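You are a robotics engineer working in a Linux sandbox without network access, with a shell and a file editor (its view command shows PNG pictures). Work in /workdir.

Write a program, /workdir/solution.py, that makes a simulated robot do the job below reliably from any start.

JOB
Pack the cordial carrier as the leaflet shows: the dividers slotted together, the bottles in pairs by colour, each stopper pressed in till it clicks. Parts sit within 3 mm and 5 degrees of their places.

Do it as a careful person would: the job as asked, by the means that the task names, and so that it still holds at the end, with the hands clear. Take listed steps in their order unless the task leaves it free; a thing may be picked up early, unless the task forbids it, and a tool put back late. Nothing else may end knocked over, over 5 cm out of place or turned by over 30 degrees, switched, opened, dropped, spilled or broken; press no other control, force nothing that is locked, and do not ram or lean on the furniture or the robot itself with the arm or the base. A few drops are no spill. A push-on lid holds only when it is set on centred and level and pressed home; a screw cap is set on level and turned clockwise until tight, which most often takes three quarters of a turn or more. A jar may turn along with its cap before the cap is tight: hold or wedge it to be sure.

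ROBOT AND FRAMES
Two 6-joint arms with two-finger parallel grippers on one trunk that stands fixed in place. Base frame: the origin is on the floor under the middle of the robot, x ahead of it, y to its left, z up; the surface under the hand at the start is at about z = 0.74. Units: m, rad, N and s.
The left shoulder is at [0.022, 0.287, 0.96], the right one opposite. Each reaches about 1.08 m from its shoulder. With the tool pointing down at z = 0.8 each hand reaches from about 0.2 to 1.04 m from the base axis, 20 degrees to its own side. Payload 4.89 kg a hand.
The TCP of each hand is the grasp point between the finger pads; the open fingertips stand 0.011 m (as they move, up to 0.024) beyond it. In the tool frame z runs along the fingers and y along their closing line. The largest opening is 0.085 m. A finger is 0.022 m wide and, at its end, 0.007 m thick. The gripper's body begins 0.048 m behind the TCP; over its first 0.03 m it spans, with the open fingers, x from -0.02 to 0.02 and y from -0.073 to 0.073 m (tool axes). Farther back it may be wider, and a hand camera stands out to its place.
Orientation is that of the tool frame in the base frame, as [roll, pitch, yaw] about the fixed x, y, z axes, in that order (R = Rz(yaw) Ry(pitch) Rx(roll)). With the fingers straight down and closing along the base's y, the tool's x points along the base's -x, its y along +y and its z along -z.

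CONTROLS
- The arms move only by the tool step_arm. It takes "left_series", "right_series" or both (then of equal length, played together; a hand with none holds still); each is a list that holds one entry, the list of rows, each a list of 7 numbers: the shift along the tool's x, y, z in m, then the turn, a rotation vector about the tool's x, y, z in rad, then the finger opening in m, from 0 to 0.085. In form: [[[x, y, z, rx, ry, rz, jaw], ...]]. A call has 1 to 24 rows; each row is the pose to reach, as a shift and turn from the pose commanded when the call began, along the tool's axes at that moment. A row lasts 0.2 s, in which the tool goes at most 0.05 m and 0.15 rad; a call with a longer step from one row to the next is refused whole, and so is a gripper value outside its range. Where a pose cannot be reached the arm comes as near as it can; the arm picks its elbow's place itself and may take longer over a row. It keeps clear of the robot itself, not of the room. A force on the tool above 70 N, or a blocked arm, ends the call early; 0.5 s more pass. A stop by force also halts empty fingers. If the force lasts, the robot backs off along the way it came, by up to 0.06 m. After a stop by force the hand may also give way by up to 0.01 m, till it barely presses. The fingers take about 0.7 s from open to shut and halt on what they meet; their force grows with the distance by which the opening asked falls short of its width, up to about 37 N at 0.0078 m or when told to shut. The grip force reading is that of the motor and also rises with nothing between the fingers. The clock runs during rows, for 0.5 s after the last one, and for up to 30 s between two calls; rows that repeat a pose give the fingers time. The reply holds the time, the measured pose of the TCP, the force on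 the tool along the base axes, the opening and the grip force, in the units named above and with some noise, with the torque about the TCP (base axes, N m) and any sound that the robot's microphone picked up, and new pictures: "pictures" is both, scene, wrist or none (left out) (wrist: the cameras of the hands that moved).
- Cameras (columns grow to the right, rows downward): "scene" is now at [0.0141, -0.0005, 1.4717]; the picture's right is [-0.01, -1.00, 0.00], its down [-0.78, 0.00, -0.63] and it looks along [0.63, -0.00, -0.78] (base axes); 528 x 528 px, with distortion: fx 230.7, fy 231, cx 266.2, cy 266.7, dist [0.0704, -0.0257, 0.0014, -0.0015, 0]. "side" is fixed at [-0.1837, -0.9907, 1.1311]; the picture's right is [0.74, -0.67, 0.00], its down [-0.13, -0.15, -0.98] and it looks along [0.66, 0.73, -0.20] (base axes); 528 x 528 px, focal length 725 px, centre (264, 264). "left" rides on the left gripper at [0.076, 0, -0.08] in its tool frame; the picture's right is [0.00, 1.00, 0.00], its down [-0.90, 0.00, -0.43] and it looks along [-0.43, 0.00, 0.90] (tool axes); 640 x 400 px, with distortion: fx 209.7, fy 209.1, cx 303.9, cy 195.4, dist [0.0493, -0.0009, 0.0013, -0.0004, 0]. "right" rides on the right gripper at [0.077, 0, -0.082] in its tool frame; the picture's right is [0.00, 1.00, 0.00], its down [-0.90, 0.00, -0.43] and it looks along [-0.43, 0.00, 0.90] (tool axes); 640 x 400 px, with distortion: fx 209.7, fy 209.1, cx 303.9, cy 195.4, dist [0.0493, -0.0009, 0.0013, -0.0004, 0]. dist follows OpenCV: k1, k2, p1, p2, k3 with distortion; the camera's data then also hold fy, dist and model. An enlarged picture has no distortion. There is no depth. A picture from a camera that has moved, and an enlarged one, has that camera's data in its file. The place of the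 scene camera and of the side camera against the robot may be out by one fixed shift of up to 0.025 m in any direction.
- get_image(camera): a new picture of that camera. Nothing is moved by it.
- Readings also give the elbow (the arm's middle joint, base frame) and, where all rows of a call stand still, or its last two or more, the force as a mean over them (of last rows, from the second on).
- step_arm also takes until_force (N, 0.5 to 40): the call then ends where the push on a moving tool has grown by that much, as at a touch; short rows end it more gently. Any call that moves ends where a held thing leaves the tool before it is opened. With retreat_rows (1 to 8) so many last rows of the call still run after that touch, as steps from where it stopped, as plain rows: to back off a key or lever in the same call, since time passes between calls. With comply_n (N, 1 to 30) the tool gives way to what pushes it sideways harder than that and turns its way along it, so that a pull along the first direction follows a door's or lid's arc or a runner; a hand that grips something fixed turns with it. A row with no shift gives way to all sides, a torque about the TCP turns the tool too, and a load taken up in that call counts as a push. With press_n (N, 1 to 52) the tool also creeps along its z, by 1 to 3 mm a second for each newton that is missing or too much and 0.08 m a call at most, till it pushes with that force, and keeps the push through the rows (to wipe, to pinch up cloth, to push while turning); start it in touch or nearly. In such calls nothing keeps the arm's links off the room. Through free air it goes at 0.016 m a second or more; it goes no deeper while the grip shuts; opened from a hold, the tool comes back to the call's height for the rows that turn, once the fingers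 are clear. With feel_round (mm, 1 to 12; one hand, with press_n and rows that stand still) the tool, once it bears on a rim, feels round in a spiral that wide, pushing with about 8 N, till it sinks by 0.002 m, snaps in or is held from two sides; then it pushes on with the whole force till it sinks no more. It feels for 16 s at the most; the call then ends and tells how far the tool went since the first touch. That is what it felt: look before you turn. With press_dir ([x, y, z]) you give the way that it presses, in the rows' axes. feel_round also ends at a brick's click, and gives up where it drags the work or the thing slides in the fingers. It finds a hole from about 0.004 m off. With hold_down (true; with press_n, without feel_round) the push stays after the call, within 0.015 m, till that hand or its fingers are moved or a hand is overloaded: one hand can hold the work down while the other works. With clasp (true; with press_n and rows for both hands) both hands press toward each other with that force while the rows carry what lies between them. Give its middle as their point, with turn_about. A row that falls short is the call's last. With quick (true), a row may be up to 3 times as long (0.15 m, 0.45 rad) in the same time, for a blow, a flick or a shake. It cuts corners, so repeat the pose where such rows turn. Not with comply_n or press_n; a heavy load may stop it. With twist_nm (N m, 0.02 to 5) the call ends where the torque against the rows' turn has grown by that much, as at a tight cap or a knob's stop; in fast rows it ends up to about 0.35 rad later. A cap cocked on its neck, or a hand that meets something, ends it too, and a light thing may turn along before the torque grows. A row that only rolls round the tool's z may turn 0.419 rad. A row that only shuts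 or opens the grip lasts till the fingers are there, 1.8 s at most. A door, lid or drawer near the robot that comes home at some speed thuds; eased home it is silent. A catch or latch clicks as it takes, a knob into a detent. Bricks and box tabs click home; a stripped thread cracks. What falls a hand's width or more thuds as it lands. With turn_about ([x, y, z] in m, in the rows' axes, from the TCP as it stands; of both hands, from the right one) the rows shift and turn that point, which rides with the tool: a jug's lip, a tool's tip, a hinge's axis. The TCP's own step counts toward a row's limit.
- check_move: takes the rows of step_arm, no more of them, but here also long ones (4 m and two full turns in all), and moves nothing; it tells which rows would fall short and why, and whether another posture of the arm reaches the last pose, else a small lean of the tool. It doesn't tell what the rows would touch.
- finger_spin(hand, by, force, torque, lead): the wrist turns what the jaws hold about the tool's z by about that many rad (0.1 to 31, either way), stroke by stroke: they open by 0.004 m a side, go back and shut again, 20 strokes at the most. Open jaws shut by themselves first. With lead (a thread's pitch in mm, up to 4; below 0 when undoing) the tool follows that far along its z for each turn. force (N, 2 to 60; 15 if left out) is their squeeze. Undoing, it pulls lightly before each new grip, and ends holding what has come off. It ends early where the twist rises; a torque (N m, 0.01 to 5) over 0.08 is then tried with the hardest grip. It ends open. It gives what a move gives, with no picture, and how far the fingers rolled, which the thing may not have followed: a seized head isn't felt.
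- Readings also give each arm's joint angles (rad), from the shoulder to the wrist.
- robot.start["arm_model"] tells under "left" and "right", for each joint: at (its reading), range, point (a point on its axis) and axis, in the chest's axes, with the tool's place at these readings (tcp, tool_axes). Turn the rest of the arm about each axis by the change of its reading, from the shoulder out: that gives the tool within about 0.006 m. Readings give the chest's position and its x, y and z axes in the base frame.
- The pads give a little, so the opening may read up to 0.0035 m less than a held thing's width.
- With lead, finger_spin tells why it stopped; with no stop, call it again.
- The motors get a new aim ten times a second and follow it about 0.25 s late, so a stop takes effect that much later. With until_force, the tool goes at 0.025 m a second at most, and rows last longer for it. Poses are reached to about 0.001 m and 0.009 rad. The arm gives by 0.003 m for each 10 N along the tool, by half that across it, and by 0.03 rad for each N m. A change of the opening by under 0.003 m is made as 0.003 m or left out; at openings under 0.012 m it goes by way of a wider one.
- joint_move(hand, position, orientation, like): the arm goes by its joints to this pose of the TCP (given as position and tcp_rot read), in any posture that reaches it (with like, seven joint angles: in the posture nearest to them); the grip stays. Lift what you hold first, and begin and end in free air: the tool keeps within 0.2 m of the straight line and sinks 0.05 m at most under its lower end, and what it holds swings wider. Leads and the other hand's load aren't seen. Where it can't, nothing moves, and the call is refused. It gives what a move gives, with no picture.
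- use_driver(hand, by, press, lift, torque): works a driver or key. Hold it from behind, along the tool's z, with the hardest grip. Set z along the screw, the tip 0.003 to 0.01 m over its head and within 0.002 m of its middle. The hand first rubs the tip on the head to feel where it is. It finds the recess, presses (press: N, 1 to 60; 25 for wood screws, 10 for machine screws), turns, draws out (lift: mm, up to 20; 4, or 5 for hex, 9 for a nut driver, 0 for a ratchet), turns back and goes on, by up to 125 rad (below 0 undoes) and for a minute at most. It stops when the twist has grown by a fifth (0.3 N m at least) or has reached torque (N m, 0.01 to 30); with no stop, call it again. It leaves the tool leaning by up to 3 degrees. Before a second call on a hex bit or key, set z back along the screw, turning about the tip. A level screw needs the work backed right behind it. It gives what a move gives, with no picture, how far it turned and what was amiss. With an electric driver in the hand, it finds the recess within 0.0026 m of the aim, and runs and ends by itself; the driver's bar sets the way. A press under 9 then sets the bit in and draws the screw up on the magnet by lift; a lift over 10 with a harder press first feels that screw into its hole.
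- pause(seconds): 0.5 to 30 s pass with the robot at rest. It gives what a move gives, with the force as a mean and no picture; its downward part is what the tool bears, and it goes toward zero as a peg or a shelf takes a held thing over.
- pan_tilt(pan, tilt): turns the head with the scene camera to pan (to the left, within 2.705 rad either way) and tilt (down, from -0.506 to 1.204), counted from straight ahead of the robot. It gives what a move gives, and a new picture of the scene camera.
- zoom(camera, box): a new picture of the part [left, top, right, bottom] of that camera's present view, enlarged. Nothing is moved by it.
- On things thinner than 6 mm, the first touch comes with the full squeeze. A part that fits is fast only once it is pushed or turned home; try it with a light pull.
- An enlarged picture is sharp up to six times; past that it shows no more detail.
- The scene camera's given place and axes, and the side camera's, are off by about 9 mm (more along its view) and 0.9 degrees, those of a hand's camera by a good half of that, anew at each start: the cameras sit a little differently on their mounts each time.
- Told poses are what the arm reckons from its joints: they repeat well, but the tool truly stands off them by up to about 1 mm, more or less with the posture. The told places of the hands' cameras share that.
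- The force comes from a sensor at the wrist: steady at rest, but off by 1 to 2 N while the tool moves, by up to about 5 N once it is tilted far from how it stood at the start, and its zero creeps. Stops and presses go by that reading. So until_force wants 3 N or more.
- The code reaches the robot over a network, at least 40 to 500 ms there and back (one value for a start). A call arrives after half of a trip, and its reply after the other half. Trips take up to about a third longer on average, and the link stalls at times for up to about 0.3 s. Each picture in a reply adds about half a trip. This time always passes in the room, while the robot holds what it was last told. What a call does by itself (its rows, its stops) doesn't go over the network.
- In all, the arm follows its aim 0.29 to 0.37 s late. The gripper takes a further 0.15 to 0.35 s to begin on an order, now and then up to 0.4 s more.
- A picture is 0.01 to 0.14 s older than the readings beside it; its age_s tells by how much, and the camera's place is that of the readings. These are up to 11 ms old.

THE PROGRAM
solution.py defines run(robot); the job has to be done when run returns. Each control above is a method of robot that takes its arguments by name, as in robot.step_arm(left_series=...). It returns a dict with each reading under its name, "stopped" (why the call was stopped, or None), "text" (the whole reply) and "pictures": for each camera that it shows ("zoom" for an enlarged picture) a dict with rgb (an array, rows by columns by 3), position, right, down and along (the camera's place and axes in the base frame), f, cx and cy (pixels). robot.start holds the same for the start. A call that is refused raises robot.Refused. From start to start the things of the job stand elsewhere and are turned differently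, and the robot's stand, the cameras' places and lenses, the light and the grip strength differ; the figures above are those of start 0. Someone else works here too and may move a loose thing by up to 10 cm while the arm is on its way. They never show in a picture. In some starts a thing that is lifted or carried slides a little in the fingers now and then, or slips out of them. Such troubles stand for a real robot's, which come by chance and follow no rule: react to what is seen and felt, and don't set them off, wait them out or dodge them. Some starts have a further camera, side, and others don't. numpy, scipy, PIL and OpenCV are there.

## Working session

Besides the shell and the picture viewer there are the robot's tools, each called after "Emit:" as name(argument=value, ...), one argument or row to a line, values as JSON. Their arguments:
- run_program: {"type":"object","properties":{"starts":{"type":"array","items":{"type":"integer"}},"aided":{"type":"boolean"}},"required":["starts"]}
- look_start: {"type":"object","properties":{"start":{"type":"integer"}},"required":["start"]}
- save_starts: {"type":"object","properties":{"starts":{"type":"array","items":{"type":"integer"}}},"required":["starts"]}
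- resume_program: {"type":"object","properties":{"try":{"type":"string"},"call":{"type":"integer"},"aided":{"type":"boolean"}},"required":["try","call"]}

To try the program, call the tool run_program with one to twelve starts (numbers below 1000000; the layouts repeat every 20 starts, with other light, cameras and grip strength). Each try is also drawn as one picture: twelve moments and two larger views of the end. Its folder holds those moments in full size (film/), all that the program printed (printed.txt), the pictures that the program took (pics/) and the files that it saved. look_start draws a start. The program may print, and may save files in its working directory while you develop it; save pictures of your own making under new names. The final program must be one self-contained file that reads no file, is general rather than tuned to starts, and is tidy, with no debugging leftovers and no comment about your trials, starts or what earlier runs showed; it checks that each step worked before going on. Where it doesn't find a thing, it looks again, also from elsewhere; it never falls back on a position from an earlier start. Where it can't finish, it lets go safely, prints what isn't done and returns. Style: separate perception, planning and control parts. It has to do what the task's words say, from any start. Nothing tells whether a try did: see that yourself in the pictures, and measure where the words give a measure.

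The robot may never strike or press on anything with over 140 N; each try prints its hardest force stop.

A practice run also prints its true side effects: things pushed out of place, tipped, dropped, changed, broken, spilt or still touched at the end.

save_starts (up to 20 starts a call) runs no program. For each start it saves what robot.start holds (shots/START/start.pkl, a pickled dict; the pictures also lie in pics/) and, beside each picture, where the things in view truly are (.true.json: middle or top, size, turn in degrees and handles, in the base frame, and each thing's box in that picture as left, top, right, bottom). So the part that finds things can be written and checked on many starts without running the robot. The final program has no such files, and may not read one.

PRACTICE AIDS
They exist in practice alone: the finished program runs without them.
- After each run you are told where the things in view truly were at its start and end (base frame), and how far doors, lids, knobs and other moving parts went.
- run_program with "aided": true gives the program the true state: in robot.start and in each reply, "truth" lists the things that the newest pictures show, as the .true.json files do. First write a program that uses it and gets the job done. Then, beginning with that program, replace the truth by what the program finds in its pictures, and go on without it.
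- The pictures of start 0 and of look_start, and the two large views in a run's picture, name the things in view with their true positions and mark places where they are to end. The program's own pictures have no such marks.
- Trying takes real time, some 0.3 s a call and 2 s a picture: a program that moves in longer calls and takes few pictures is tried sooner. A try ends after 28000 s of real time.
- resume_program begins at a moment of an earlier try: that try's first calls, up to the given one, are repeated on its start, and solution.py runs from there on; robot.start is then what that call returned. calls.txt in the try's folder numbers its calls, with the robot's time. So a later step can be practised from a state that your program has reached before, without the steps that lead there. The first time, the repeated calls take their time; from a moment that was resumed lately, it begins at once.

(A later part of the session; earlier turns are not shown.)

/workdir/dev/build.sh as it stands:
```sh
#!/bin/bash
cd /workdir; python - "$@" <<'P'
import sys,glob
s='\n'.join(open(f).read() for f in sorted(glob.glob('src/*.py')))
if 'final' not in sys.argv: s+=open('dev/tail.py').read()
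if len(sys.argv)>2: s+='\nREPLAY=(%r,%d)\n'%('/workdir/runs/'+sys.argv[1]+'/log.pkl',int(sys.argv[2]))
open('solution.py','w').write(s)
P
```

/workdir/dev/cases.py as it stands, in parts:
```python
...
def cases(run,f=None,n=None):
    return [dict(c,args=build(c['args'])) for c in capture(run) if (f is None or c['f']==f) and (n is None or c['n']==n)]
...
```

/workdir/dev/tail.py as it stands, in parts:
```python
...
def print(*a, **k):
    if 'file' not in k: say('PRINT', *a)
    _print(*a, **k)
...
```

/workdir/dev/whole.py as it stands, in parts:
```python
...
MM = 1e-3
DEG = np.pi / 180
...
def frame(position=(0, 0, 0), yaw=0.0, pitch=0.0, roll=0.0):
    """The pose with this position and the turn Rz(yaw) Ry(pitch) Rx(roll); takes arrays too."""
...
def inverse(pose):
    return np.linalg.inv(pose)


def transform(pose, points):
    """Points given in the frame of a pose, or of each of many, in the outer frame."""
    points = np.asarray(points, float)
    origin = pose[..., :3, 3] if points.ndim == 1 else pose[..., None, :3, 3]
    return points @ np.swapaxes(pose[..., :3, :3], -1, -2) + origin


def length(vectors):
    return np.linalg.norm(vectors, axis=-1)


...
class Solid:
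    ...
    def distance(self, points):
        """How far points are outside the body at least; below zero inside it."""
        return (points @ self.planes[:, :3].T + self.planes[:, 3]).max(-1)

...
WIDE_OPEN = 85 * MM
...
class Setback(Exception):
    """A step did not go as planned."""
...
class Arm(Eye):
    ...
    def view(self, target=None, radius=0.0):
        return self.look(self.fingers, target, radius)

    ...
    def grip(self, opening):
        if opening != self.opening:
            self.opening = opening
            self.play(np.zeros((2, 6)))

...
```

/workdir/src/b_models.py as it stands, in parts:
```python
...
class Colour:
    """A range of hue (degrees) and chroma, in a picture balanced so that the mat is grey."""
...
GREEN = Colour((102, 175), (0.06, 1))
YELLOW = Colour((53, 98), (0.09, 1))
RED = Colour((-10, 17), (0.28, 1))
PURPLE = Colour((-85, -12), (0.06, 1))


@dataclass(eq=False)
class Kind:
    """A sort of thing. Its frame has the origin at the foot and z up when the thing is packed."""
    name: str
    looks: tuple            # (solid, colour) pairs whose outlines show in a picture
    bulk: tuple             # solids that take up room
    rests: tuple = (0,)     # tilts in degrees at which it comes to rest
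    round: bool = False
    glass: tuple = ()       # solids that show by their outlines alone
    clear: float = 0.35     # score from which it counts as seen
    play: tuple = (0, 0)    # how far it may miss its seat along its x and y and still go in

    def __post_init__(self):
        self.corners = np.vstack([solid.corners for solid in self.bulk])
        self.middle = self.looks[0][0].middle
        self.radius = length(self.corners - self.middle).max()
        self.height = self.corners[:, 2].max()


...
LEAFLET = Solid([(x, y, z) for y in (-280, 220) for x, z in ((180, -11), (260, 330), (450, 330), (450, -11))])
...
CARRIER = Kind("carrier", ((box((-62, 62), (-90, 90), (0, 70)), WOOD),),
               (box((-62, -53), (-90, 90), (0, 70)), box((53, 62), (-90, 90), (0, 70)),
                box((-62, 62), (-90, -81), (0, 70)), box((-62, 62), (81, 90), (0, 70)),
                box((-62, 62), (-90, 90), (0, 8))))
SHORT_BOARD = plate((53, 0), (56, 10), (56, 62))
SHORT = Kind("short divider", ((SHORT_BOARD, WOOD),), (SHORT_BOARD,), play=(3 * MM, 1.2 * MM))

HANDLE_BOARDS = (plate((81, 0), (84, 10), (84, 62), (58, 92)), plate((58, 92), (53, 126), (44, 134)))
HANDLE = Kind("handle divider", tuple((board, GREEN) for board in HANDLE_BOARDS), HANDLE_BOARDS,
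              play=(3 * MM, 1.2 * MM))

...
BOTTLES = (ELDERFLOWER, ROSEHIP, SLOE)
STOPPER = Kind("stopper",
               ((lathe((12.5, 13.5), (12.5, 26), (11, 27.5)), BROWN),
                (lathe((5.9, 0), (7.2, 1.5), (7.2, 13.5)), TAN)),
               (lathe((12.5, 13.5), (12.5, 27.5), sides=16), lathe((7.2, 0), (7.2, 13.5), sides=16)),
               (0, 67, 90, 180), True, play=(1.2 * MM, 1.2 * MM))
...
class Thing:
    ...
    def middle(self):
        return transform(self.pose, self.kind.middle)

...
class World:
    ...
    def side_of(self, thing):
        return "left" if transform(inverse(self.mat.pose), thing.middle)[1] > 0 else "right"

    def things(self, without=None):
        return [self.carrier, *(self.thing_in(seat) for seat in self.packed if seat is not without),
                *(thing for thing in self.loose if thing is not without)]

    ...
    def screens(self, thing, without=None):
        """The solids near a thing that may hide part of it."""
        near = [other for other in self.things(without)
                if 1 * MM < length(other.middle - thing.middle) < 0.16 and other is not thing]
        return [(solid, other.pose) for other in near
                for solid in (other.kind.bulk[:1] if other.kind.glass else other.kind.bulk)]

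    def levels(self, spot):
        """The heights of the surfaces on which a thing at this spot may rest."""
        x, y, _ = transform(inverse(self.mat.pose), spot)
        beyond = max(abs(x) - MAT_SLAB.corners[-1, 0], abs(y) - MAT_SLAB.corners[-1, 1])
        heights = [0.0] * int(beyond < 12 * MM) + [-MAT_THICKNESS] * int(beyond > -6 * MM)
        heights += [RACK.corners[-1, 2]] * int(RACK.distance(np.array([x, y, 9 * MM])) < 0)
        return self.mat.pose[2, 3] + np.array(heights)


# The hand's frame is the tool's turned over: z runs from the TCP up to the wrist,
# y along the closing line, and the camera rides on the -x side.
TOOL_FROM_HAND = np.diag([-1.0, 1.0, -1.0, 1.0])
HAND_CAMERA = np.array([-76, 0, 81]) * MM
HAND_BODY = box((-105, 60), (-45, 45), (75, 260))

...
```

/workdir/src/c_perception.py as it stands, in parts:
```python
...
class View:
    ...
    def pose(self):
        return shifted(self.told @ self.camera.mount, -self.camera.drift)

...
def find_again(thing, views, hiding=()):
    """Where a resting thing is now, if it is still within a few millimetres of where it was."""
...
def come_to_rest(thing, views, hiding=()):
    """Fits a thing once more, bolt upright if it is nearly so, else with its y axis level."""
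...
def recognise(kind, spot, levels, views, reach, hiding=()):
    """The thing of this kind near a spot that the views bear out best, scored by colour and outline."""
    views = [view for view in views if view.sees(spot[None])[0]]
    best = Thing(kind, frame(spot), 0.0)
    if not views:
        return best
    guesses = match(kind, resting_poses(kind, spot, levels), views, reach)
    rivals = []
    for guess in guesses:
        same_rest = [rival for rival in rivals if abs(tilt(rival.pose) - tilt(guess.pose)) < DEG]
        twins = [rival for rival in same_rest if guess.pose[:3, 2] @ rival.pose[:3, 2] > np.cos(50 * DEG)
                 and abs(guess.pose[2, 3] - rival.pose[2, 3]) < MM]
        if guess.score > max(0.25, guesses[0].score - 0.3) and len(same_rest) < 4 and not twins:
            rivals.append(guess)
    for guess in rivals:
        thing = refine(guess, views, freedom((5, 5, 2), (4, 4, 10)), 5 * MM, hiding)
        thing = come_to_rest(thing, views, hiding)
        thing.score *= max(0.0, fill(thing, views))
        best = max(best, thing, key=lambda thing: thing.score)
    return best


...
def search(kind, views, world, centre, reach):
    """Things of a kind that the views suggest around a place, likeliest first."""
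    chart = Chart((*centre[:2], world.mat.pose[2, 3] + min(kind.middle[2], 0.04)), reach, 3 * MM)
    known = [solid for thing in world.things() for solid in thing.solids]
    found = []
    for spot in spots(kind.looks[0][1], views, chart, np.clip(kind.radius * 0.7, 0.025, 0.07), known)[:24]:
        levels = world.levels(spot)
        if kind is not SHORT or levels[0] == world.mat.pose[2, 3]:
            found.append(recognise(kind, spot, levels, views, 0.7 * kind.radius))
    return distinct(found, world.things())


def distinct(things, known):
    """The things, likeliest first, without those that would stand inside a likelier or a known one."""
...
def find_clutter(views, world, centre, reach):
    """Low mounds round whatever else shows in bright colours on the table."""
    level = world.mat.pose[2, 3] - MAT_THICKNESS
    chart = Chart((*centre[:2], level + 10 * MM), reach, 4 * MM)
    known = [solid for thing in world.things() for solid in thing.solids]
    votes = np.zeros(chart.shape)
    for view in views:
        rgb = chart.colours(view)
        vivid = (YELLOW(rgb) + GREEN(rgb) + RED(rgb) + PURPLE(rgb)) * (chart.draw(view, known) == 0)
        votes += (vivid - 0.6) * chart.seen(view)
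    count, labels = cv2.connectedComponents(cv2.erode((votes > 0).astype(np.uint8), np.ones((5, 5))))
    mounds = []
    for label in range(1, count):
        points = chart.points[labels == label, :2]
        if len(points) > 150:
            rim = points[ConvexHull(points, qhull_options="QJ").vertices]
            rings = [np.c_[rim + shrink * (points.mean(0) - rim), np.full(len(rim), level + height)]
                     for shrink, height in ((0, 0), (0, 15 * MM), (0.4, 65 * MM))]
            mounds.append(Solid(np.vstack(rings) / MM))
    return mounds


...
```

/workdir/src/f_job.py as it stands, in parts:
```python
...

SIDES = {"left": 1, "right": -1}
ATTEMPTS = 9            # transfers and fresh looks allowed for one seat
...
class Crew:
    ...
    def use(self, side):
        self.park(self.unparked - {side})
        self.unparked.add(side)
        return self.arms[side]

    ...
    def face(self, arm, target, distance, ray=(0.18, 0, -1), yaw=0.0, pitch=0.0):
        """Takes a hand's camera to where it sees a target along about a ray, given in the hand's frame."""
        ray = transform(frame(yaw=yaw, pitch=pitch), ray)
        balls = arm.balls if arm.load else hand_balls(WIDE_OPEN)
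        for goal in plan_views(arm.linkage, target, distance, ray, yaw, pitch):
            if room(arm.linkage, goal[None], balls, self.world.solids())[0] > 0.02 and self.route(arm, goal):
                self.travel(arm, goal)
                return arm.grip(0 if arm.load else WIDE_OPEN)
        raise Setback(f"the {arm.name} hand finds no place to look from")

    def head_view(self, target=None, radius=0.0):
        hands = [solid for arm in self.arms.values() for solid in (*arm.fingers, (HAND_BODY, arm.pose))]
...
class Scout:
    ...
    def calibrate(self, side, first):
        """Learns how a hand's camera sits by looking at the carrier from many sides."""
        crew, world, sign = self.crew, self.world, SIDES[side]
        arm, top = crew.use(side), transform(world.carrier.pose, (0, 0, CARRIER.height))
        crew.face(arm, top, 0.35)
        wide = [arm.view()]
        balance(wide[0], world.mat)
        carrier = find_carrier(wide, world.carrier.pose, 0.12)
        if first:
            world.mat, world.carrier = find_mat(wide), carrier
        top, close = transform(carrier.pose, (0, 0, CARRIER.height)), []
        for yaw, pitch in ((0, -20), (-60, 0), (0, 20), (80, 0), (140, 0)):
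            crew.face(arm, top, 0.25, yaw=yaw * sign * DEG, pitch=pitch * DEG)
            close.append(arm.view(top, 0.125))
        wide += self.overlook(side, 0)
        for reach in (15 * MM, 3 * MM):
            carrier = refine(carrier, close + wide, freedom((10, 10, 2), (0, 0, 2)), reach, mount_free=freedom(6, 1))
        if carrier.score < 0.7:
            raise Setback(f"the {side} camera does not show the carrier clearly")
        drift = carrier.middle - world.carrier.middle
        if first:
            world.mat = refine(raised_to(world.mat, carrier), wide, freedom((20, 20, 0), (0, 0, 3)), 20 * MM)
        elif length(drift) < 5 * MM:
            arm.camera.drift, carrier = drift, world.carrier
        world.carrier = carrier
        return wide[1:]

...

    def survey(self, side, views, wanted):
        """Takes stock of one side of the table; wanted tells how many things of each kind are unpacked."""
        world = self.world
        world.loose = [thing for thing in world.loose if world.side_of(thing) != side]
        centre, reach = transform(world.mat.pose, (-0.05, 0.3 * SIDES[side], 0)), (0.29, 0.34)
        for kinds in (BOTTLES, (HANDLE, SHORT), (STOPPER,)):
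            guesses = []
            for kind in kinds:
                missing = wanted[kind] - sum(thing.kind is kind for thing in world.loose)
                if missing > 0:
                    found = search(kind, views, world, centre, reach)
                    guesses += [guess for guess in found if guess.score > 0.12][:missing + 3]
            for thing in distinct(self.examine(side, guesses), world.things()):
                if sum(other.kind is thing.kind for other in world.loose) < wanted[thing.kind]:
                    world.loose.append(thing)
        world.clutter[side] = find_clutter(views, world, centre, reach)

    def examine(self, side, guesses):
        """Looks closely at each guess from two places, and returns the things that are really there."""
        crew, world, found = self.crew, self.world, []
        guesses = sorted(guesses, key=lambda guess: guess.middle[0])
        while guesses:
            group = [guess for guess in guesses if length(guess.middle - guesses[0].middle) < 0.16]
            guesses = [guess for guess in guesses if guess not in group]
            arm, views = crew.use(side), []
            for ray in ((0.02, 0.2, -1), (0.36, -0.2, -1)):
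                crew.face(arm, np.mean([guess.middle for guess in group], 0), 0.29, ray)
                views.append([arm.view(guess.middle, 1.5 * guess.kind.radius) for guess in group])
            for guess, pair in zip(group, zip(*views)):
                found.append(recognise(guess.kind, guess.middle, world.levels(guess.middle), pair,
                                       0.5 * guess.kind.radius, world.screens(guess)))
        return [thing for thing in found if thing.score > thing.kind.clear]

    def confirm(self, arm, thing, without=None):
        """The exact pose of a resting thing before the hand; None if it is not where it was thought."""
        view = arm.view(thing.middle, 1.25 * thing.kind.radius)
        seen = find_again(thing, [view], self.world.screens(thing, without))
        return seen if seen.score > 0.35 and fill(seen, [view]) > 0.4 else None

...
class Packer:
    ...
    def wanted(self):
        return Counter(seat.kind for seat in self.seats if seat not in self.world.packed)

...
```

View /workdir/pics/a.png

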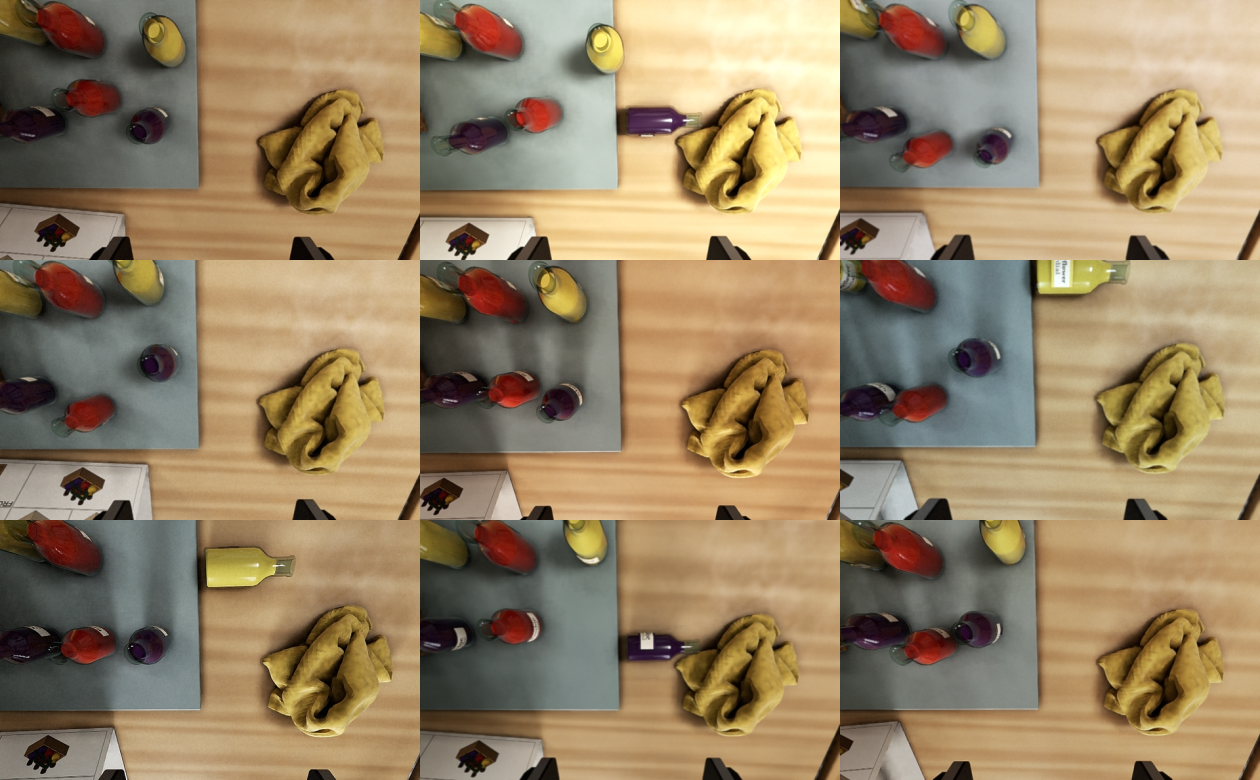

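```bash
cd /workdir; python - <<'E'
def sub(p,*pairs):
    s=open(p).read()
    for a,b in pairs:
        assert a in s,a
        s=s.replace(a,b)
    open(p,'w').write(s)
sub('src/b_models.py',
('PURPLE = Colour((-85, -12), (0.06, 1))\n','PURPLE = Colour((-85, -12), (0.06, 1))\nVIVID = Colour((43, 200), (0.16, 1))\n'),
('''        x, y, _ = transform(inverse(self.mat.pose), spot)
''','''        x, y, _ = transform(inverse(self.mat.pose), spot)
        if LEAFLET.distance(np.array([x, y, 0])) < 5 * MM:
            return np.array([])
'''),
('(SHORT_BOARD,), play','(SHORT_BOARD,), clear=0.4, play'),
('HANDLE_BOARDS,\n              play','HANDLE_BOARDS,\n              clear=0.2, play'),
('clear: float = 0.35 ','clear: float = 0.3  '),
)
sub('src/c_perception.py',
('''    if not views:
        return best
''','''    if not views or not len(levels):
        return best
'''),
('''        thing = come_to_rest(thing, views, hiding)
''','''        thing = come_to_rest(thing, views, hiding)
        if not kind.round:
            thing = find_again(thing, views, hiding)
'''),
('''        levels = world.levels(spot)
        if kind is not SHORT or levels[0] == world.mat.pose[2, 3]:
            found.append(recognise(kind, spot, levels, views, 0.7 * kind.radius))
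    return distinct(found, world.things())
''','''        levels = world.levels(spot)
        if kind is SHORT:
            levels = levels[levels == world.mat.pose[2, 3]]
        found.append(recognise(kind, spot, levels, views, 0.7 * kind.radius))
    return distinct([thing for thing in found if thing.score > 0.7 * kind.clear and world.bears(thing)], world.things())
'''),
("vivid = (YELLOW(rgb) + GREEN(rgb) + RED(rgb) + PURPLE(rgb))","vivid = (VIVID(rgb) + RED(rgb) + PURPLE(rgb))"),
("votes += (vivid - 0.6)","votes += (vivid - 0.5)"),
)
sub('src/b_models.py',
('''        return self.mat.pose[2, 3] + np.array(heights)
''','''        return self.mat.pose[2, 3] + np.array(heights)

    def bears(self, thing):
        """Whether there is something under a thing for it to rest on."""
        foot = transform(thing.pose, thing.kind.corners)[:, 2].min()
        in_carrier = CARRIER.looks[0][0].distance(transform(inverse(self.carrier.pose), thing.middle)) < 0
        return not in_carrier and any(abs(foot - self.levels(thing.middle)) < 7 * MM)
'''))
s=open('src/f_job.py').read()
a=s.index('    def survey(self'); b=s.index('    def confirm(')
s=s[:a]+'''    def survey(self, side, views, wanted):
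        """Takes stock of one side of the table; wanted tells how many things of each kind are unpacked."""
        world = self.world
        world.loose = [thing for thing in world.loose if world.side_of(thing) != side]
        centre = transform(world.mat.pose, (-0.05, 0.3 * SIDES[side], 0))

        def missing(kind):
            return max(0, wanted[kind] - sum(thing.kind is kind for thing in world.loose))

        for kinds in (BOTTLES, (HANDLE, SHORT), (STOPPER,)):
            guesses = {kind: search(kind, views, world, centre, (0.29, 0.34)) for kind in kinds if missing(kind)}
            while batch := [guesses[kind].pop(0) for kind in guesses for _ in guesses[kind][:missing(kind)]]:
                world.loose += distinct(self.examine(side, batch), world.things())
        world.clutter[side] = find_clutter(views, world, centre, (0.29, 0.45))

    def examine(self, side, guesses):
        """Looks closely at each guess from two places, and returns the things that are really there."""
        crew, world, found = self.crew, self.world, []
        guesses = sorted(guesses, key=lambda guess: guess.middle[0])
        while guesses:
            group = [guess for guess in guesses if length(guess.middle - guesses[0].middle) < 0.16]
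            guesses = [guess for guess in guesses if guess not in group]
            arm, views = crew.use(side), []
            for ray in ((0.02, 0.2, -1), (0.36, -0.2, -1)):
                if crew.face(arm, np.mean([guess.middle for guess in group], 0), 0.29, ray):
                    views.append([arm.view(guess.middle, 1.5 * guess.kind.radius) for guess in group])
            for guess, pair in zip(group, zip(*views)):
                found.append(recognise(guess.kind, guess.middle, world.levels(guess.middle), pair,
                                       0.5 * guess.kind.radius, world.screens(guess)))
        return [thing for thing in found if thing.score > thing.kind.clear]

'''+s[b:]
open('src/f_job.py','w').write(s)
sub('src/f_job.py',
('SIDES = {"left": 1, "right": -1}','SIDES = {"right": -1, "left": 1}'),
('''        """Takes a hand's camera to where it sees a target along about a ray, given in the hand's frame."""''','''        """Takes a hand's camera to where it sees a target along about a ray. Tells whether it could."""'''),
('''                return arm.grip(0 if arm.load else WIDE_OPEN)
        raise Setback(f"the {arm.name} hand finds no place to look from")
''','''                arm.grip(0 if arm.load else WIDE_OPEN)
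                return True
        return False
'''),
('''            crew.face(arm, top, 0.25, yaw=yaw * sign * DEG, pitch=pitch * DEG)
            close.append(arm.view(top, 0.125))
''','''            if crew.face(arm, top, 0.25, yaw=yaw * sign * DEG, pitch=pitch * DEG):
                close.append(arm.view(top, 0.125))
'''),
)
E
cat > dev/ed.py <<'E'
def sub(p,*pairs):
    p='/workdir/src/'+[f for f in __import__('os').listdir('/workdir/src') if f.startswith(p)][0]; s=open(p).read()
    for a,b in pairs:
        assert a in s,a
        s=s.replace(a,b)
    open(p,'w').write(s)
def cut(p,a,b,new):
    p='/workdir/src/'+[f for f in __import__('os').listdir('/workdir/src') if f.startswith(p)][0]; s=open(p).read()
    i=s.index(a); j=s.index(b,i) if b else len(s)
    open(p,'w').write(s[:i]+new+s[j:])
E
dev/build.sh; cd dev; cat > q.py <<'E'
from lib import *
from cases import cases
for c in cases('009_start11','find_clutter'): print([(s.corners.min(0),s.corners.max(0)) for s in find_clutter(*c['args'][:3],(.29,.45))])
for c in cases('009_start11','search'):
    t0=time.time(); print(c['args'][0].name,['%.2f'%t.score for t in search(*c['args'])],'%.1f'%(time.time()-t0))
E
python q.py
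```

```text
[(array([0.78, 0.42, 0.74]), array([0.95, 0.62, 0.81]))]
[(array([ 0.9 , -0.39,  0.74]), array([ 0.93, -0.26,  0.81]))]
[]
yellow bottle ['0.48', '0.47', '0.22', '0.17'] 2.2
red bottle ['0.38', '0.35'] 0.9
purple bottle ['0.38', '0.36'] 1.0
handle divider [] 0.0
short divider ['0.37', '0.34', '0.33'] 0.8
stopper [] 0.5
handle divider ['0.35', '0.23'] 0.7
short divider ['0.66', '0.56', '0.46', '0.41', '0.36'] 3.1
stopper ['0.70', '0.65', '0.64', '0.63', '0.54', '0.47'] 5.5
handle divider ['0.36'] 0.7
stopper ['0.68', '0.65', '0.61', '0.60', '0.56', '0.47'] 5.5
```

Emit:
run_program(
  starts=[0,2,4,5,9,12,18,19],
  aided=true,
)

```text
start 0: the program ran to its end; ended at 1022 s after 603 calls; force stops 0; side effects: none; picture: runs/010_start0/film.png
truly, at the start (base frame, m): short divider middle [0.64, -0.2, 0.782], turned 0.0 degrees; short divider middle [0.64, -0.26, 0.782], turned 0.0 degrees; handle divider middle [0.775, -0.28, 0.818], turned -90.0 degrees; elderflower gift bottle middle [0.615, 0.31, 0.81], turned 12.0 degrees; elderflower gift bottle middle [0.61, 0.12, 0.81], turned -90.0 degrees; rosehip gift bottle middle [0.59, 0.198, 0.81], turned 168.0 degrees; rosehip gift bottle middle [0.699, 0.22, 0.81], turned -19.0 degrees; sloe gift bottle middle [0.693, 0.335, 0.81], turned 82.0 degrees; sloe gift bottle middle [0.709, 0.112, 0.81], turned 87.0 degrees; cork stopper middle [0.513, -0.39, 0.754], turned 98.0 degrees; cork stopper middle [0.541, -0.336, 0.765], turned -96.0 degrees; cork stopper middle [0.64, -0.399, 0.769], turned -90.0 degrees; cork stopper middle [0.64, -0.341, 0.769], turned -90.0 degrees; cork stopper middle [0.698, -0.399, 0.769], turned -90.0 degrees; cork stopper middle [0.673,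 -0.3, 0.765], turned 100.0 degrees; bottle carrier middle [0.67, -0.045, 0.786], turned -90.0 degrees
truly, at the end (base frame, m): short divider middle [0.671, -0.017, 0.79], turned 0.0 degrees; short divider middle [0.672, -0.073, 0.79], turned 0.0 degrees; handle divider middle [0.672, -0.045, 0.826], turned -90.0 degrees; elderflower gift bottle middle [0.643, 0.011, 0.818], turned -17.0 degrees; elderflower gift bottle middle [0.699, 0.011, 0.818], turned -90.0 degrees; rosehip gift bottle middle [0.698, -0.042, 0.818], turned 148.0 degrees; rosehip gift bottle middle [0.643, -0.046, 0.818], turned -31.0 degrees; sloe gift bottle middle [0.642, -0.101, 0.818], turned 53.0 degrees; sloe gift bottle middle [0.699, -0.101, 0.818], turned 73.0 degrees; cork stopper middle [0.698, -0.042, 0.877], turned 142.0 degrees; cork stopper middle [0.699, 0.011, 0.877], turned -63.0 degrees; cork stopper middle [0.642, -0.101, 0.877], turned -60.0 degrees; cork stopper middle [0.643, 0.011, 0.877], turned -59.0 degrees; cork stopper middle [0.643, -0.046, 0.877], turned -57.0 degrees; cork stopper middle [0.699, -0.101, 0.877], turned 117.0 degrees
stopper of the far purple bottle: the stopper is no longer where it was
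The carrier is packed.

start 2: the program ran to its end; ended at 1779 s after 1070 calls; force stops 0; side effects: none; picture: runs/010_start2/film.png
truly, at the start (base frame, m): short divider middle [0.69, -0.2, 0.782], turned 0.0 degrees; short divider middle [0.69, -0.26, 0.782], turned 0.0 degrees; handle divider middle [0.825, -0.28, 0.818], turned -90.0 degrees; elderflower gift bottle middle [0.671, 0.318, 0.81], turned -69.0 degrees; elderflower gift bottle middle [0.645, 0.134, 0.81], turned -99.0 degrees; rosehip gift bottle middle [0.66, 0.205, 0.81], turned -90.0 degrees; rosehip gift bottle middle [0.735, 0.215, 0.81], turned -47.0 degrees; sloe gift bottle middle [0.77, 0.29, 0.81], turned -90.0 degrees; sloe gift bottle middle [0.77, 0.12, 0.81], turned -90.0 degrees; cork stopper middle [0.563, -0.427, 0.754], turned -65.0 degrees; cork stopper middle [0.641, -0.305, 0.765], turned 149.0 degrees; cork stopper middle [0.696, -0.493, 0.754], turned 124.0 degrees; cork stopper middle [0.69, -0.341, 0.769], turned -90.0 degrees; cork stopper middle [0.797, -0.396, 0.763], turned 88.0 degrees; cork stopper middle [0.748, -0.341, 0.769], turned -90.0 degrees; bottle carrier middle [0.72, -0.045, 0.786], turned -90.0 degrees
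truly, at the end (base frame, m): short divider middle [0.718, -0.023, 0.79], turned -1.0 degrees; short divider middle [0.717, -0.079, 0.79], turned -1.0 degrees; handle divider middle [0.718, -0.051, 0.826], turned -91.0 degrees; elderflower gift bottle middle [0.746, 0.004, 0.818], turned -86.0 degrees; elderflower gift bottle middle [0.692, 0.007, 0.818], turned -111.0 degrees; rosehip gift bottle middle [0.689, -0.052, 0.818], turned -108.0 degrees; rosehip gift bottle middle [0.745, -0.05, 0.818], turned -65.0 degrees; sloe gift bottle middle [0.691, -0.109, 0.818], turned -122.0 degrees; sloe gift bottle middle [0.743, -0.107, 0.818], turned -105.0 degrees; cork stopper middle [0.691, -0.109, 0.877], turned -11.0 degrees; cork stopper middle [0.743, -0.107, 0.877], turned -137.0 degrees; cork stopper middle [0.689, -0.052, 0.877], turned -51.0 degrees; cork stopper middle [0.746, 0.004, 0.877], turned -75.0 degrees; cork stopper middle [0.692, 0.007, 0.877], turned 134.0 degrees; cork stopper middle [0.745, -0.05, 0.877], turned -54.0 degrees
left short divider: it does not go in
right short divider: it does not go in
stopper of the near purple bottle: the left hand fell short of its aim
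stopper of the near purple bottle: the left hand fell short of its aim
stopper of the near purple bottle: the left hand fell short of its aim
stopper of the near purple bottle: the left hand fell short of its aim
stopper of the near purple bottle: the left hand fell short of its aim
stopper of the near purple bottle: the left hand fell short of its aim
stopper of the near purple bottle: the left hand fell short of its aim
stopper of the near purple bottle: the left hand fell short of its aim
Giving up: the stopper of the near purple bottle could not be packed
Not done: stopper of the near purple bottle

start 4: the program ran to its end; ended at 1120 s after 652 calls; force stops 0; side effects: none; picture: runs/010_start4/film.png
truly, at the start (base frame, m): short divider middle [0.59, -0.25, 0.782], turned 0.0 degrees; short divider middle [0.59, -0.31, 0.782], turned 0.0 degrees; handle divider middle [0.725, -0.33, 0.818], turned -90.0 degrees; elderflower gift bottle middle [0.578, 0.297, 0.81], turned -58.0 degrees; elderflower gift bottle middle [0.56, 0.07, 0.81], turned -90.0 degrees; rosehip gift bottle middle [0.56, 0.155, 0.81], turned -90.0 degrees; rosehip gift bottle middle [0.654, 0.198, 0.81], turned 30.0 degrees; sloe gift bottle middle [0.667, 0.38, 0.763], turned -180.0 degrees; sloe gift bottle middle [0.683, 0.105, 0.81], turned -45.0 degrees; cork stopper middle [0.455, -0.447, 0.754], turned -180.0 degrees; cork stopper middle [0.498, -0.347, 0.765], turned -101.0 degrees; cork stopper middle [0.583, -0.491, 0.765], turned 165.0 degrees; cork stopper middle [0.627, -0.349, 0.765], turned 65.0 degrees; cork stopper middle [0.642, -0.504, 0.754], turned 26.0 degrees; cork stopper middle [0.686, -0.392, 0.765], turned -139.0 degrees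; bottle carrier middle [0.62, -0.095, 0.786], turned -90.0 degrees
truly, at the end (base frame, m): short divider middle [0.621, -0.067, 0.79], turned 0.0 degrees; short divider middle [0.621, -0.123, 0.79], turned 0.0 degrees; handle divider middle [0.621, -0.094, 0.826], turned -90.0 degrees; elderflower gift bottle middle [0.648, -0.038, 0.818], turned -87.0 degrees; elderflower gift bottle middle [0.594, -0.039, 0.818], turned -90.0 degrees; rosehip gift bottle middle [0.649, -0.095, 0.818], turned -105.0 degrees; rosehip gift bottle middle [0.594, -0.096, 0.818], turned 3.0 degrees; sloe gift bottle middle [0.592, -0.152, 0.818], turned 35.0 degrees; sloe gift bottle middle [0.648, -0.15, 0.818], turned -59.0 degrees; cork stopper middle [0.648, -0.15, 0.877], turned -152.0 degrees; cork stopper middle [0.648, -0.038, 0.877], turned -56.0 degrees; cork stopper middle [0.594, -0.039, 0.877], turned -134.0 degrees; cork stopper middle [0.592, -0.152, 0.877], turned 162.0 degrees; cork stopper middle [0.594, -0.096, 0.877], turned 56.0 degrees; cork stopper middle [0.649, -0.095, 0.877], turned -123.0 degrees
stopper of the near purple bottle: the stopper is no longer where it was
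stopper of the near purple bottle: the stopper slipped out of the fingers
The carrier is packed.

start 5: the program ran to its end; ended at 2164 s after 1303 calls; force stops 0; side effects: none; picture: runs/010_start5/film.png
truly, at the start (base frame, m): short divider middle [0.69, -0.15, 0.782], turned 0.0 degrees; short divider middle [0.69, -0.21, 0.782], turned 0.0 degrees; handle divider middle [0.825, -0.23, 0.818], turned -90.0 degrees; elderflower gift bottle middle [0.66, 0.34, 0.81], turned -90.0 degrees; elderflower gift bottle middle [0.637, 0.166, 0.81], turned -113.0 degrees; rosehip gift bottle middle [0.66, 0.255, 0.81], turned -90.0 degrees; rosehip gift bottle middle [0.806, 0.238, 0.81], turned 38.0 degrees; sloe gift bottle middle [0.8, 0.343, 0.81], turned -90.0 degrees; sloe gift bottle middle [0.77, 0.17, 0.81], turned -90.0 degrees; cork stopper middle [0.56, -0.38, 0.754], turned 48.0 degrees; cork stopper middle [0.577, -0.296, 0.751], turned -112.0 degrees; cork stopper middle [0.694, -0.38, 0.765], turned 50.0 degrees; cork stopper middle [0.69, -0.291, 0.769], turned -90.0 degrees; cork stopper middle [0.702, -0.448, 0.751], turned 36.0 degrees; cork stopper middle [0.744, -0.244, 0.763], turned 4.0 degrees; bottle carrier middle [0.72, 0.005, 0.786], turned -90.0 degrees
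truly, at the end (base frame, m): short divider middle [0.716, 0.035, 0.79], turned -1.0 degrees; short divider middle [0.715, -0.021, 0.79], turned -1.0 degrees; handle divider middle [0.715, 0.007, 0.826], turned -90.0 degrees; elderflower gift bottle middle [0.688, 0.065, 0.818], turned -120.0 degrees; elderflower gift bottle middle [0.743, 0.062, 0.818], turned -115.0 degrees; rosehip gift bottle middle [0.743, 0.007, 0.818], turned -110.0 degrees; rosehip gift bottle middle [0.688, 0.007, 0.818], turned 22.0 degrees; sloe gift bottle middle [0.687, -0.049, 0.818], turned -117.0 degrees; sloe gift bottle middle [0.743, -0.049, 0.818], turned -104.0 degrees; cork stopper middle [0.743, 0.062, 0.877], turned 73.0 degrees; cork stopper middle [0.577, -0.296, 0.751], turned -112.0 degrees; cork stopper middle [0.743, 0.007, 0.877], turned 129.0 degrees; cork stopper middle [0.743, -0.049, 0.877], turned -77.0 degrees; cork stopper middle [0.709, -0.444, 0.751], turned 80.0 degrees; cork stopper middle [0.744, -0.244, 0.763], turned 4.0 degrees
left short divider: it does not go in
left short divider: it does not go in
stopper of the near yellow bottle: the carrier is not to be seen where it was
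stopper of the near yellow bottle: the carrier is not to be seen where it was
stopper of the near yellow bottle: the carrier is not to be seen where it was
stopper of the near yellow bottle: the carrier is not to be seen where it was
stopper of the near yellow bottle: the carrier is not to be seen where it was
stopper of the near yellow bottle: the carrier is not to be seen where it was
stopper of the near yellow bottle: the carrier is not to be seen where it was
stopper of the near yellow bottle: the carrier is not to be seen where it was
stopper of the near yellow bottle: the carrier is not to be seen where it was
Giving up: the stopper of the near yellow bottle could not be packed
Not done: stopper of the near yellow bottle, stopper of the near red bottle, stopper of the near purple bottle

start 9: the program ran to its end; ended at 734 s after 415 calls; force stops 0; side effects: none; picture: runs/010_start9/film.png
truly, at the start (base frame, m): short divider middle [0.74, -0.1, 0.782], turned 0.0 degrees; short divider middle [0.74, -0.16, 0.782], turned 0.0 degrees; handle divider middle [0.875, -0.18, 0.818], turned -90.0 degrees; elderflower gift bottle middle [0.694, 0.391, 0.81], turned -130.0 degrees; elderflower gift bottle middle [0.71, 0.22, 0.81], turned -90.0 degrees; rosehip gift bottle middle [0.71, 0.305, 0.81], turned -90.0 degrees; rosehip gift bottle middle [0.86, 0.293, 0.81], turned 73.0 degrees; sloe gift bottle middle [0.79, 0.407, 0.81], turned -93.0 degrees; sloe gift bottle middle [0.834, 0.202, 0.81], turned -62.0 degrees; cork stopper middle [0.63, -0.288, 0.755], turned 77.0 degrees; cork stopper middle [0.629, -0.232, 0.754], turned -139.0 degrees; cork stopper middle [0.74, -0.299, 0.769], turned -90.0 degrees; cork stopper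 middle [0.74, -0.241, 0.769], turned -90.0 degrees; cork stopper middle [0.844, -0.334, 0.765], turned 121.0 degrees; cork stopper middle [0.798, -0.241, 0.769], turned -90.0 degrees; bottle carrier middle [0.77, 0.055, 0.786], turned -90.0 degrees
truly, at the end (base frame, m): short divider middle [0.768, 0.082, 0.79], turned 0.0 degrees; short divider middle [0.768, 0.027, 0.79], turned 0.0 degrees; handle divider middle [0.769, 0.055, 0.826], turned -91.0 degrees; elderflower gift bottle middle [0.741, 0.111, 0.818], turned -159.0 degrees; elderflower gift bottle middle [0.797, 0.11, 0.818], turned -89.0 degrees; rosehip gift bottle middle [0.74, 0.054, 0.818], turned -107.0 degrees; rosehip gift bottle middle [0.796, 0.054, 0.818], turned 57.0 degrees; sloe gift bottle middle [0.795, -0.002, 0.818], turned -124.0 degrees; sloe gift bottle middle [0.738, -0.002, 0.818], turned -78.0 degrees; cork stopper middle [0.63, -0.287, 0.755], turned 76.0 degrees; cork stopper middle [0.629, -0.232, 0.754], turned -139.0 degrees; cork stopper middle [0.74, -0.299, 0.769], turned -90.0 degrees; cork stopper middle [0.74, -0.241, 0.769], turned -90.0 degrees; cork stopper middle [0.797, 0.11, 0.877], turned 148.0 degrees; cork stopper middle [0.798, -0.241, 0.769], turned -90.0 degrees
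stopper of the far yellow bottle: the right hand fell short of its aim
stopper of the far yellow bottle: the right hand fell short of its aim
Giving up: the right hand fell short of its aim
Not done: stopper of the far yellow bottle, stopper of the far red bottle, stopper of the far purple bottle, stopper of the near yellow bottle, stopper of the near red bottle, stopper of the near purple bottle

start 12: the program ran to its end; ended at 1169 s after 627 calls; force stops 0; side effects: none; picture: runs/010_start12/film.png
truly, at the start (base frame, m): short divider middle [0.74, -0.2, 0.782], turned 0.0 degrees; short divider middle [0.74, -0.26, 0.782], turned 0.0 degrees; handle divider middle [0.875, -0.28, 0.818], turned -90.0 degrees; elderflower gift bottle middle [0.685, 0.321, 0.81], turned 58.0 degrees; elderflower gift bottle middle [0.69, 0.124, 0.81], turned 8.0 degrees; rosehip gift bottle middle [0.697, 0.22, 0.81], turned -60.0 degrees; rosehip gift bottle middle [0.788, 0.213, 0.81], turned 166.0 degrees; sloe gift bottle middle [0.821, 0.428, 0.763], turned 1.0 degrees; sloe gift bottle middle [0.8, 0.098, 0.81], turned 139.0 degrees; cork stopper middle [0.709, -0.443, 0.765], turned 28.0 degrees; cork stopper middle [0.619, -0.383, 0.754], turned -143.0 degrees; cork stopper middle [0.74, -0.399, 0.769], turned -90.0 degrees; cork stopper middle [0.74, -0.341, 0.769], turned -90.0 degrees; cork stopper middle [0.827, -0.454, 0.754], turned 111.0 degrees; cork stopper middle [0.829, -0.338, 0.765], turned 3.0 degrees; bottle carrier middle [0.77, -0.045, 0.786], turned -90.0 degrees
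truly, at the end (base frame, m): short divider middle [0.77, -0.017, 0.79], turned 0.0 degrees; short divider middle [0.77, -0.073, 0.79], turned 0.0 degrees; handle divider middle [0.77, -0.045, 0.826], turned -89.0 degrees; elderflower gift bottle middle [0.742, 0.011, 0.818], turned 29.0 degrees; elderflower gift bottle middle [0.798, 0.012, 0.818], turned 11.0 degrees; rosehip gift bottle middle [0.797, -0.043, 0.818], turned -75.0 degrees; rosehip gift bottle middle [0.741, -0.045, 0.818], turned 155.0 degrees; sloe gift bottle middle [0.742, -0.101, 0.818], turned -126.0 degrees; sloe gift bottle middle [0.798, -0.1, 0.818], turned 125.0 degrees; cork stopper middle [0.798, -0.1, 0.877], turned 88.0 degrees; cork stopper middle [0.798, 0.012, 0.877], turned -130.0 degrees; cork stopper middle [0.741, -0.045, 0.877], turned -57.0 degrees; cork stopper middle [0.742, -0.101, 0.877], turned -79.0 degrees; cork stopper middle [0.742, 0.011, 0.877], turned 141.0 degrees; cork stopper middle [0.797, -0.043, 0.877], turned 20.0 degrees
The carrier is packed.

start 18: the program ran to its end; ended at 1015 s after 655 calls; force stops 0; side effects: none; picture: runs/010_start18/film.png
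truly, at the start (base frame, m): short divider middle [0.59, -0.05, 0.782], turned 0.0 degrees; short divider middle [0.59, -0.11, 0.782], turned 0.0 degrees; handle divider middle [0.725, -0.13, 0.818], turned -90.0 degrees; elderflower gift bottle middle [0.541, 0.571, 0.763], turned 0.0 degrees; elderflower gift bottle middle [0.539, 0.268, 0.81], turned 127.0 degrees; rosehip gift bottle middle [0.56, 0.355, 0.81], turned -90.0 degrees; rosehip gift bottle middle [0.7, 0.342, 0.81], turned 9.0 degrees; sloe gift bottle middle [0.64, 0.436, 0.81], turned -120.0 degrees; sloe gift bottle middle [0.698, 0.272, 0.81], turned -118.0 degrees; cork stopper middle [0.472, -0.305, 0.754], turned -108.0 degrees; cork stopper middle [0.475, -0.168, 0.751], turned 74.0 degrees; cork stopper middle [0.59, -0.249, 0.769], turned -90.0 degrees; cork stopper middle [0.59, -0.191, 0.769], turned -90.0 degrees; cork stopper middle [0.658, -0.304, 0.754], turned -68.0 degrees; cork stopper middle [0.657, -0.144, 0.763], turned -7.0 degrees; bottle carrier middle [0.62, 0.105, 0.786], turned -90.0 degrees
truly, at the end (base frame, m): short divider middle [0.619, 0.132, 0.79], turned 0.0 degrees; short divider middle [0.618, 0.076, 0.79], turned 0.0 degrees; handle divider middle [0.618, 0.105, 0.826], turned -90.0 degrees; elderflower gift bottle middle [0.59, 0.162, 0.818], turned -102.0 degrees; elderflower gift bottle middle [0.647, 0.16, 0.818], turned 124.0 degrees; rosehip gift bottle middle [0.646, 0.105, 0.818], turned -115.0 degrees; rosehip gift bottle middle [0.592, 0.105, 0.818], turned -6.0 degrees; sloe gift bottle middle [0.645, 0.049, 0.818], turned -163.0 degrees; sloe gift bottle middle [0.588, 0.05, 0.818], turned -129.0 degrees; cork stopper middle [0.647,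 0.16, 0.877], turned -77.0 degrees; cork stopper middle [0.592, 0.105, 0.877], turned -123.0 degrees; cork stopper middle [0.645, 0.049, 0.877], turned -55.0 degrees; cork stopper middle [0.646, 0.105, 0.877], turned -78.0 degrees; cork stopper middle [0.59, 0.162, 0.877], turned 22.0 degrees; cork stopper middle [0.588, 0.05, 0.877], turned -109.0 degrees
The carrier is packed.

start 19: the program ran to its end; ended at 864 s after 442 calls; force stops 0; side effects: none; picture: runs/010_start19/film.png
truly, at the start (base frame, m): short divider middle [0.79, -0.15, 0.782], turned 0.0 degrees; short divider middle [0.79, -0.21, 0.782], turned 0.0 degrees; handle divider middle [0.925, -0.23, 0.818], turned -90.0 degrees; elderflower gift bottle middle [0.775, 0.473, 0.763], turned -179.0 degrees; elderflower gift bottle middle [0.744, 0.192, 0.81], turned -4.0 degrees; rosehip gift bottle middle [0.76, 0.255, 0.81], turned -90.0 degrees; rosehip gift bottle middle [0.87, 0.255, 0.81], turned -90.0 degrees; sloe gift bottle middle [0.87, 0.34, 0.81], turned -90.0 degrees; sloe gift bottle middle [0.87, 0.17, 0.81], turned -90.0 degrees; cork stopper middle [0.699, -0.324, 0.765], turned 158.0 degrees; cork stopper middle [0.669, -0.249, 0.754], turned -30.0 degrees; cork stopper middle [0.799, -0.39, 0.765], turned 95.0 degrees; cork stopper middle [0.79, -0.291, 0.769], turned -90.0 degrees; cork stopper middle [0.848, -0.349, 0.769], turned -90.0 degrees; cork stopper middle [0.848, -0.291, 0.769], turned -90.0 degrees
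truly, at the end (base frame, m): short divider middle [0.82, 0.033, 0.79], turned 0.0 degrees; short divider middle [0.82, -0.023, 0.79], turned 0.0 degrees; handle divider middle [0.82, 0.005, 0.826], turned -90.0 degrees; elderflower gift bottle middle [0.791, 0.06, 0.818], turned 141.0 degrees; elderflower gift bottle middle [0.849, 0.063, 0.818], turned -6.0 degrees; rosehip gift bottle middle [0.793, 0.006, 0.818], turned -111.0 degrees; rosehip gift bottle middle [0.848, 0.005, 0.818], turned -112.0 degrees; sloe gift bottle middle [0.847, -0.049, 0.818], turned -116.0 degrees; sloe gift bottle middle [0.791, -0.052, 0.818], turned -107.0 degrees; cork stopper middle [0.699, -0.324, 0.765], turned 158.0 degrees; cork stopper middle [0.849, 0.063, 0.877], turned -14.0 degrees; cork stopper middle [0.799, -0.39, 0.765], turned 95.0 degrees; cork stopper middle [0.79, -0.291, 0.769], turned -90.0 degrees; cork stopper middle [0.848, -0.349, 0.769], turned -90.0 degrees; cork stopper middle [0.848, -0.291, 0.769], turned -90.0 degrees
stopper of the far yellow bottle: the right hand fell short of its aim
stopper of the far yellow bottle: the right hand fell short of its aim
Giving up: the right hand fell short of its aim
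Not done: stopper of the far yellow bottle, stopper of the far red bottle, stopper of the far purple bottle, stopper of the near yellow bottle, stopper of the near red bottle, stopper of the near purple bottle
```

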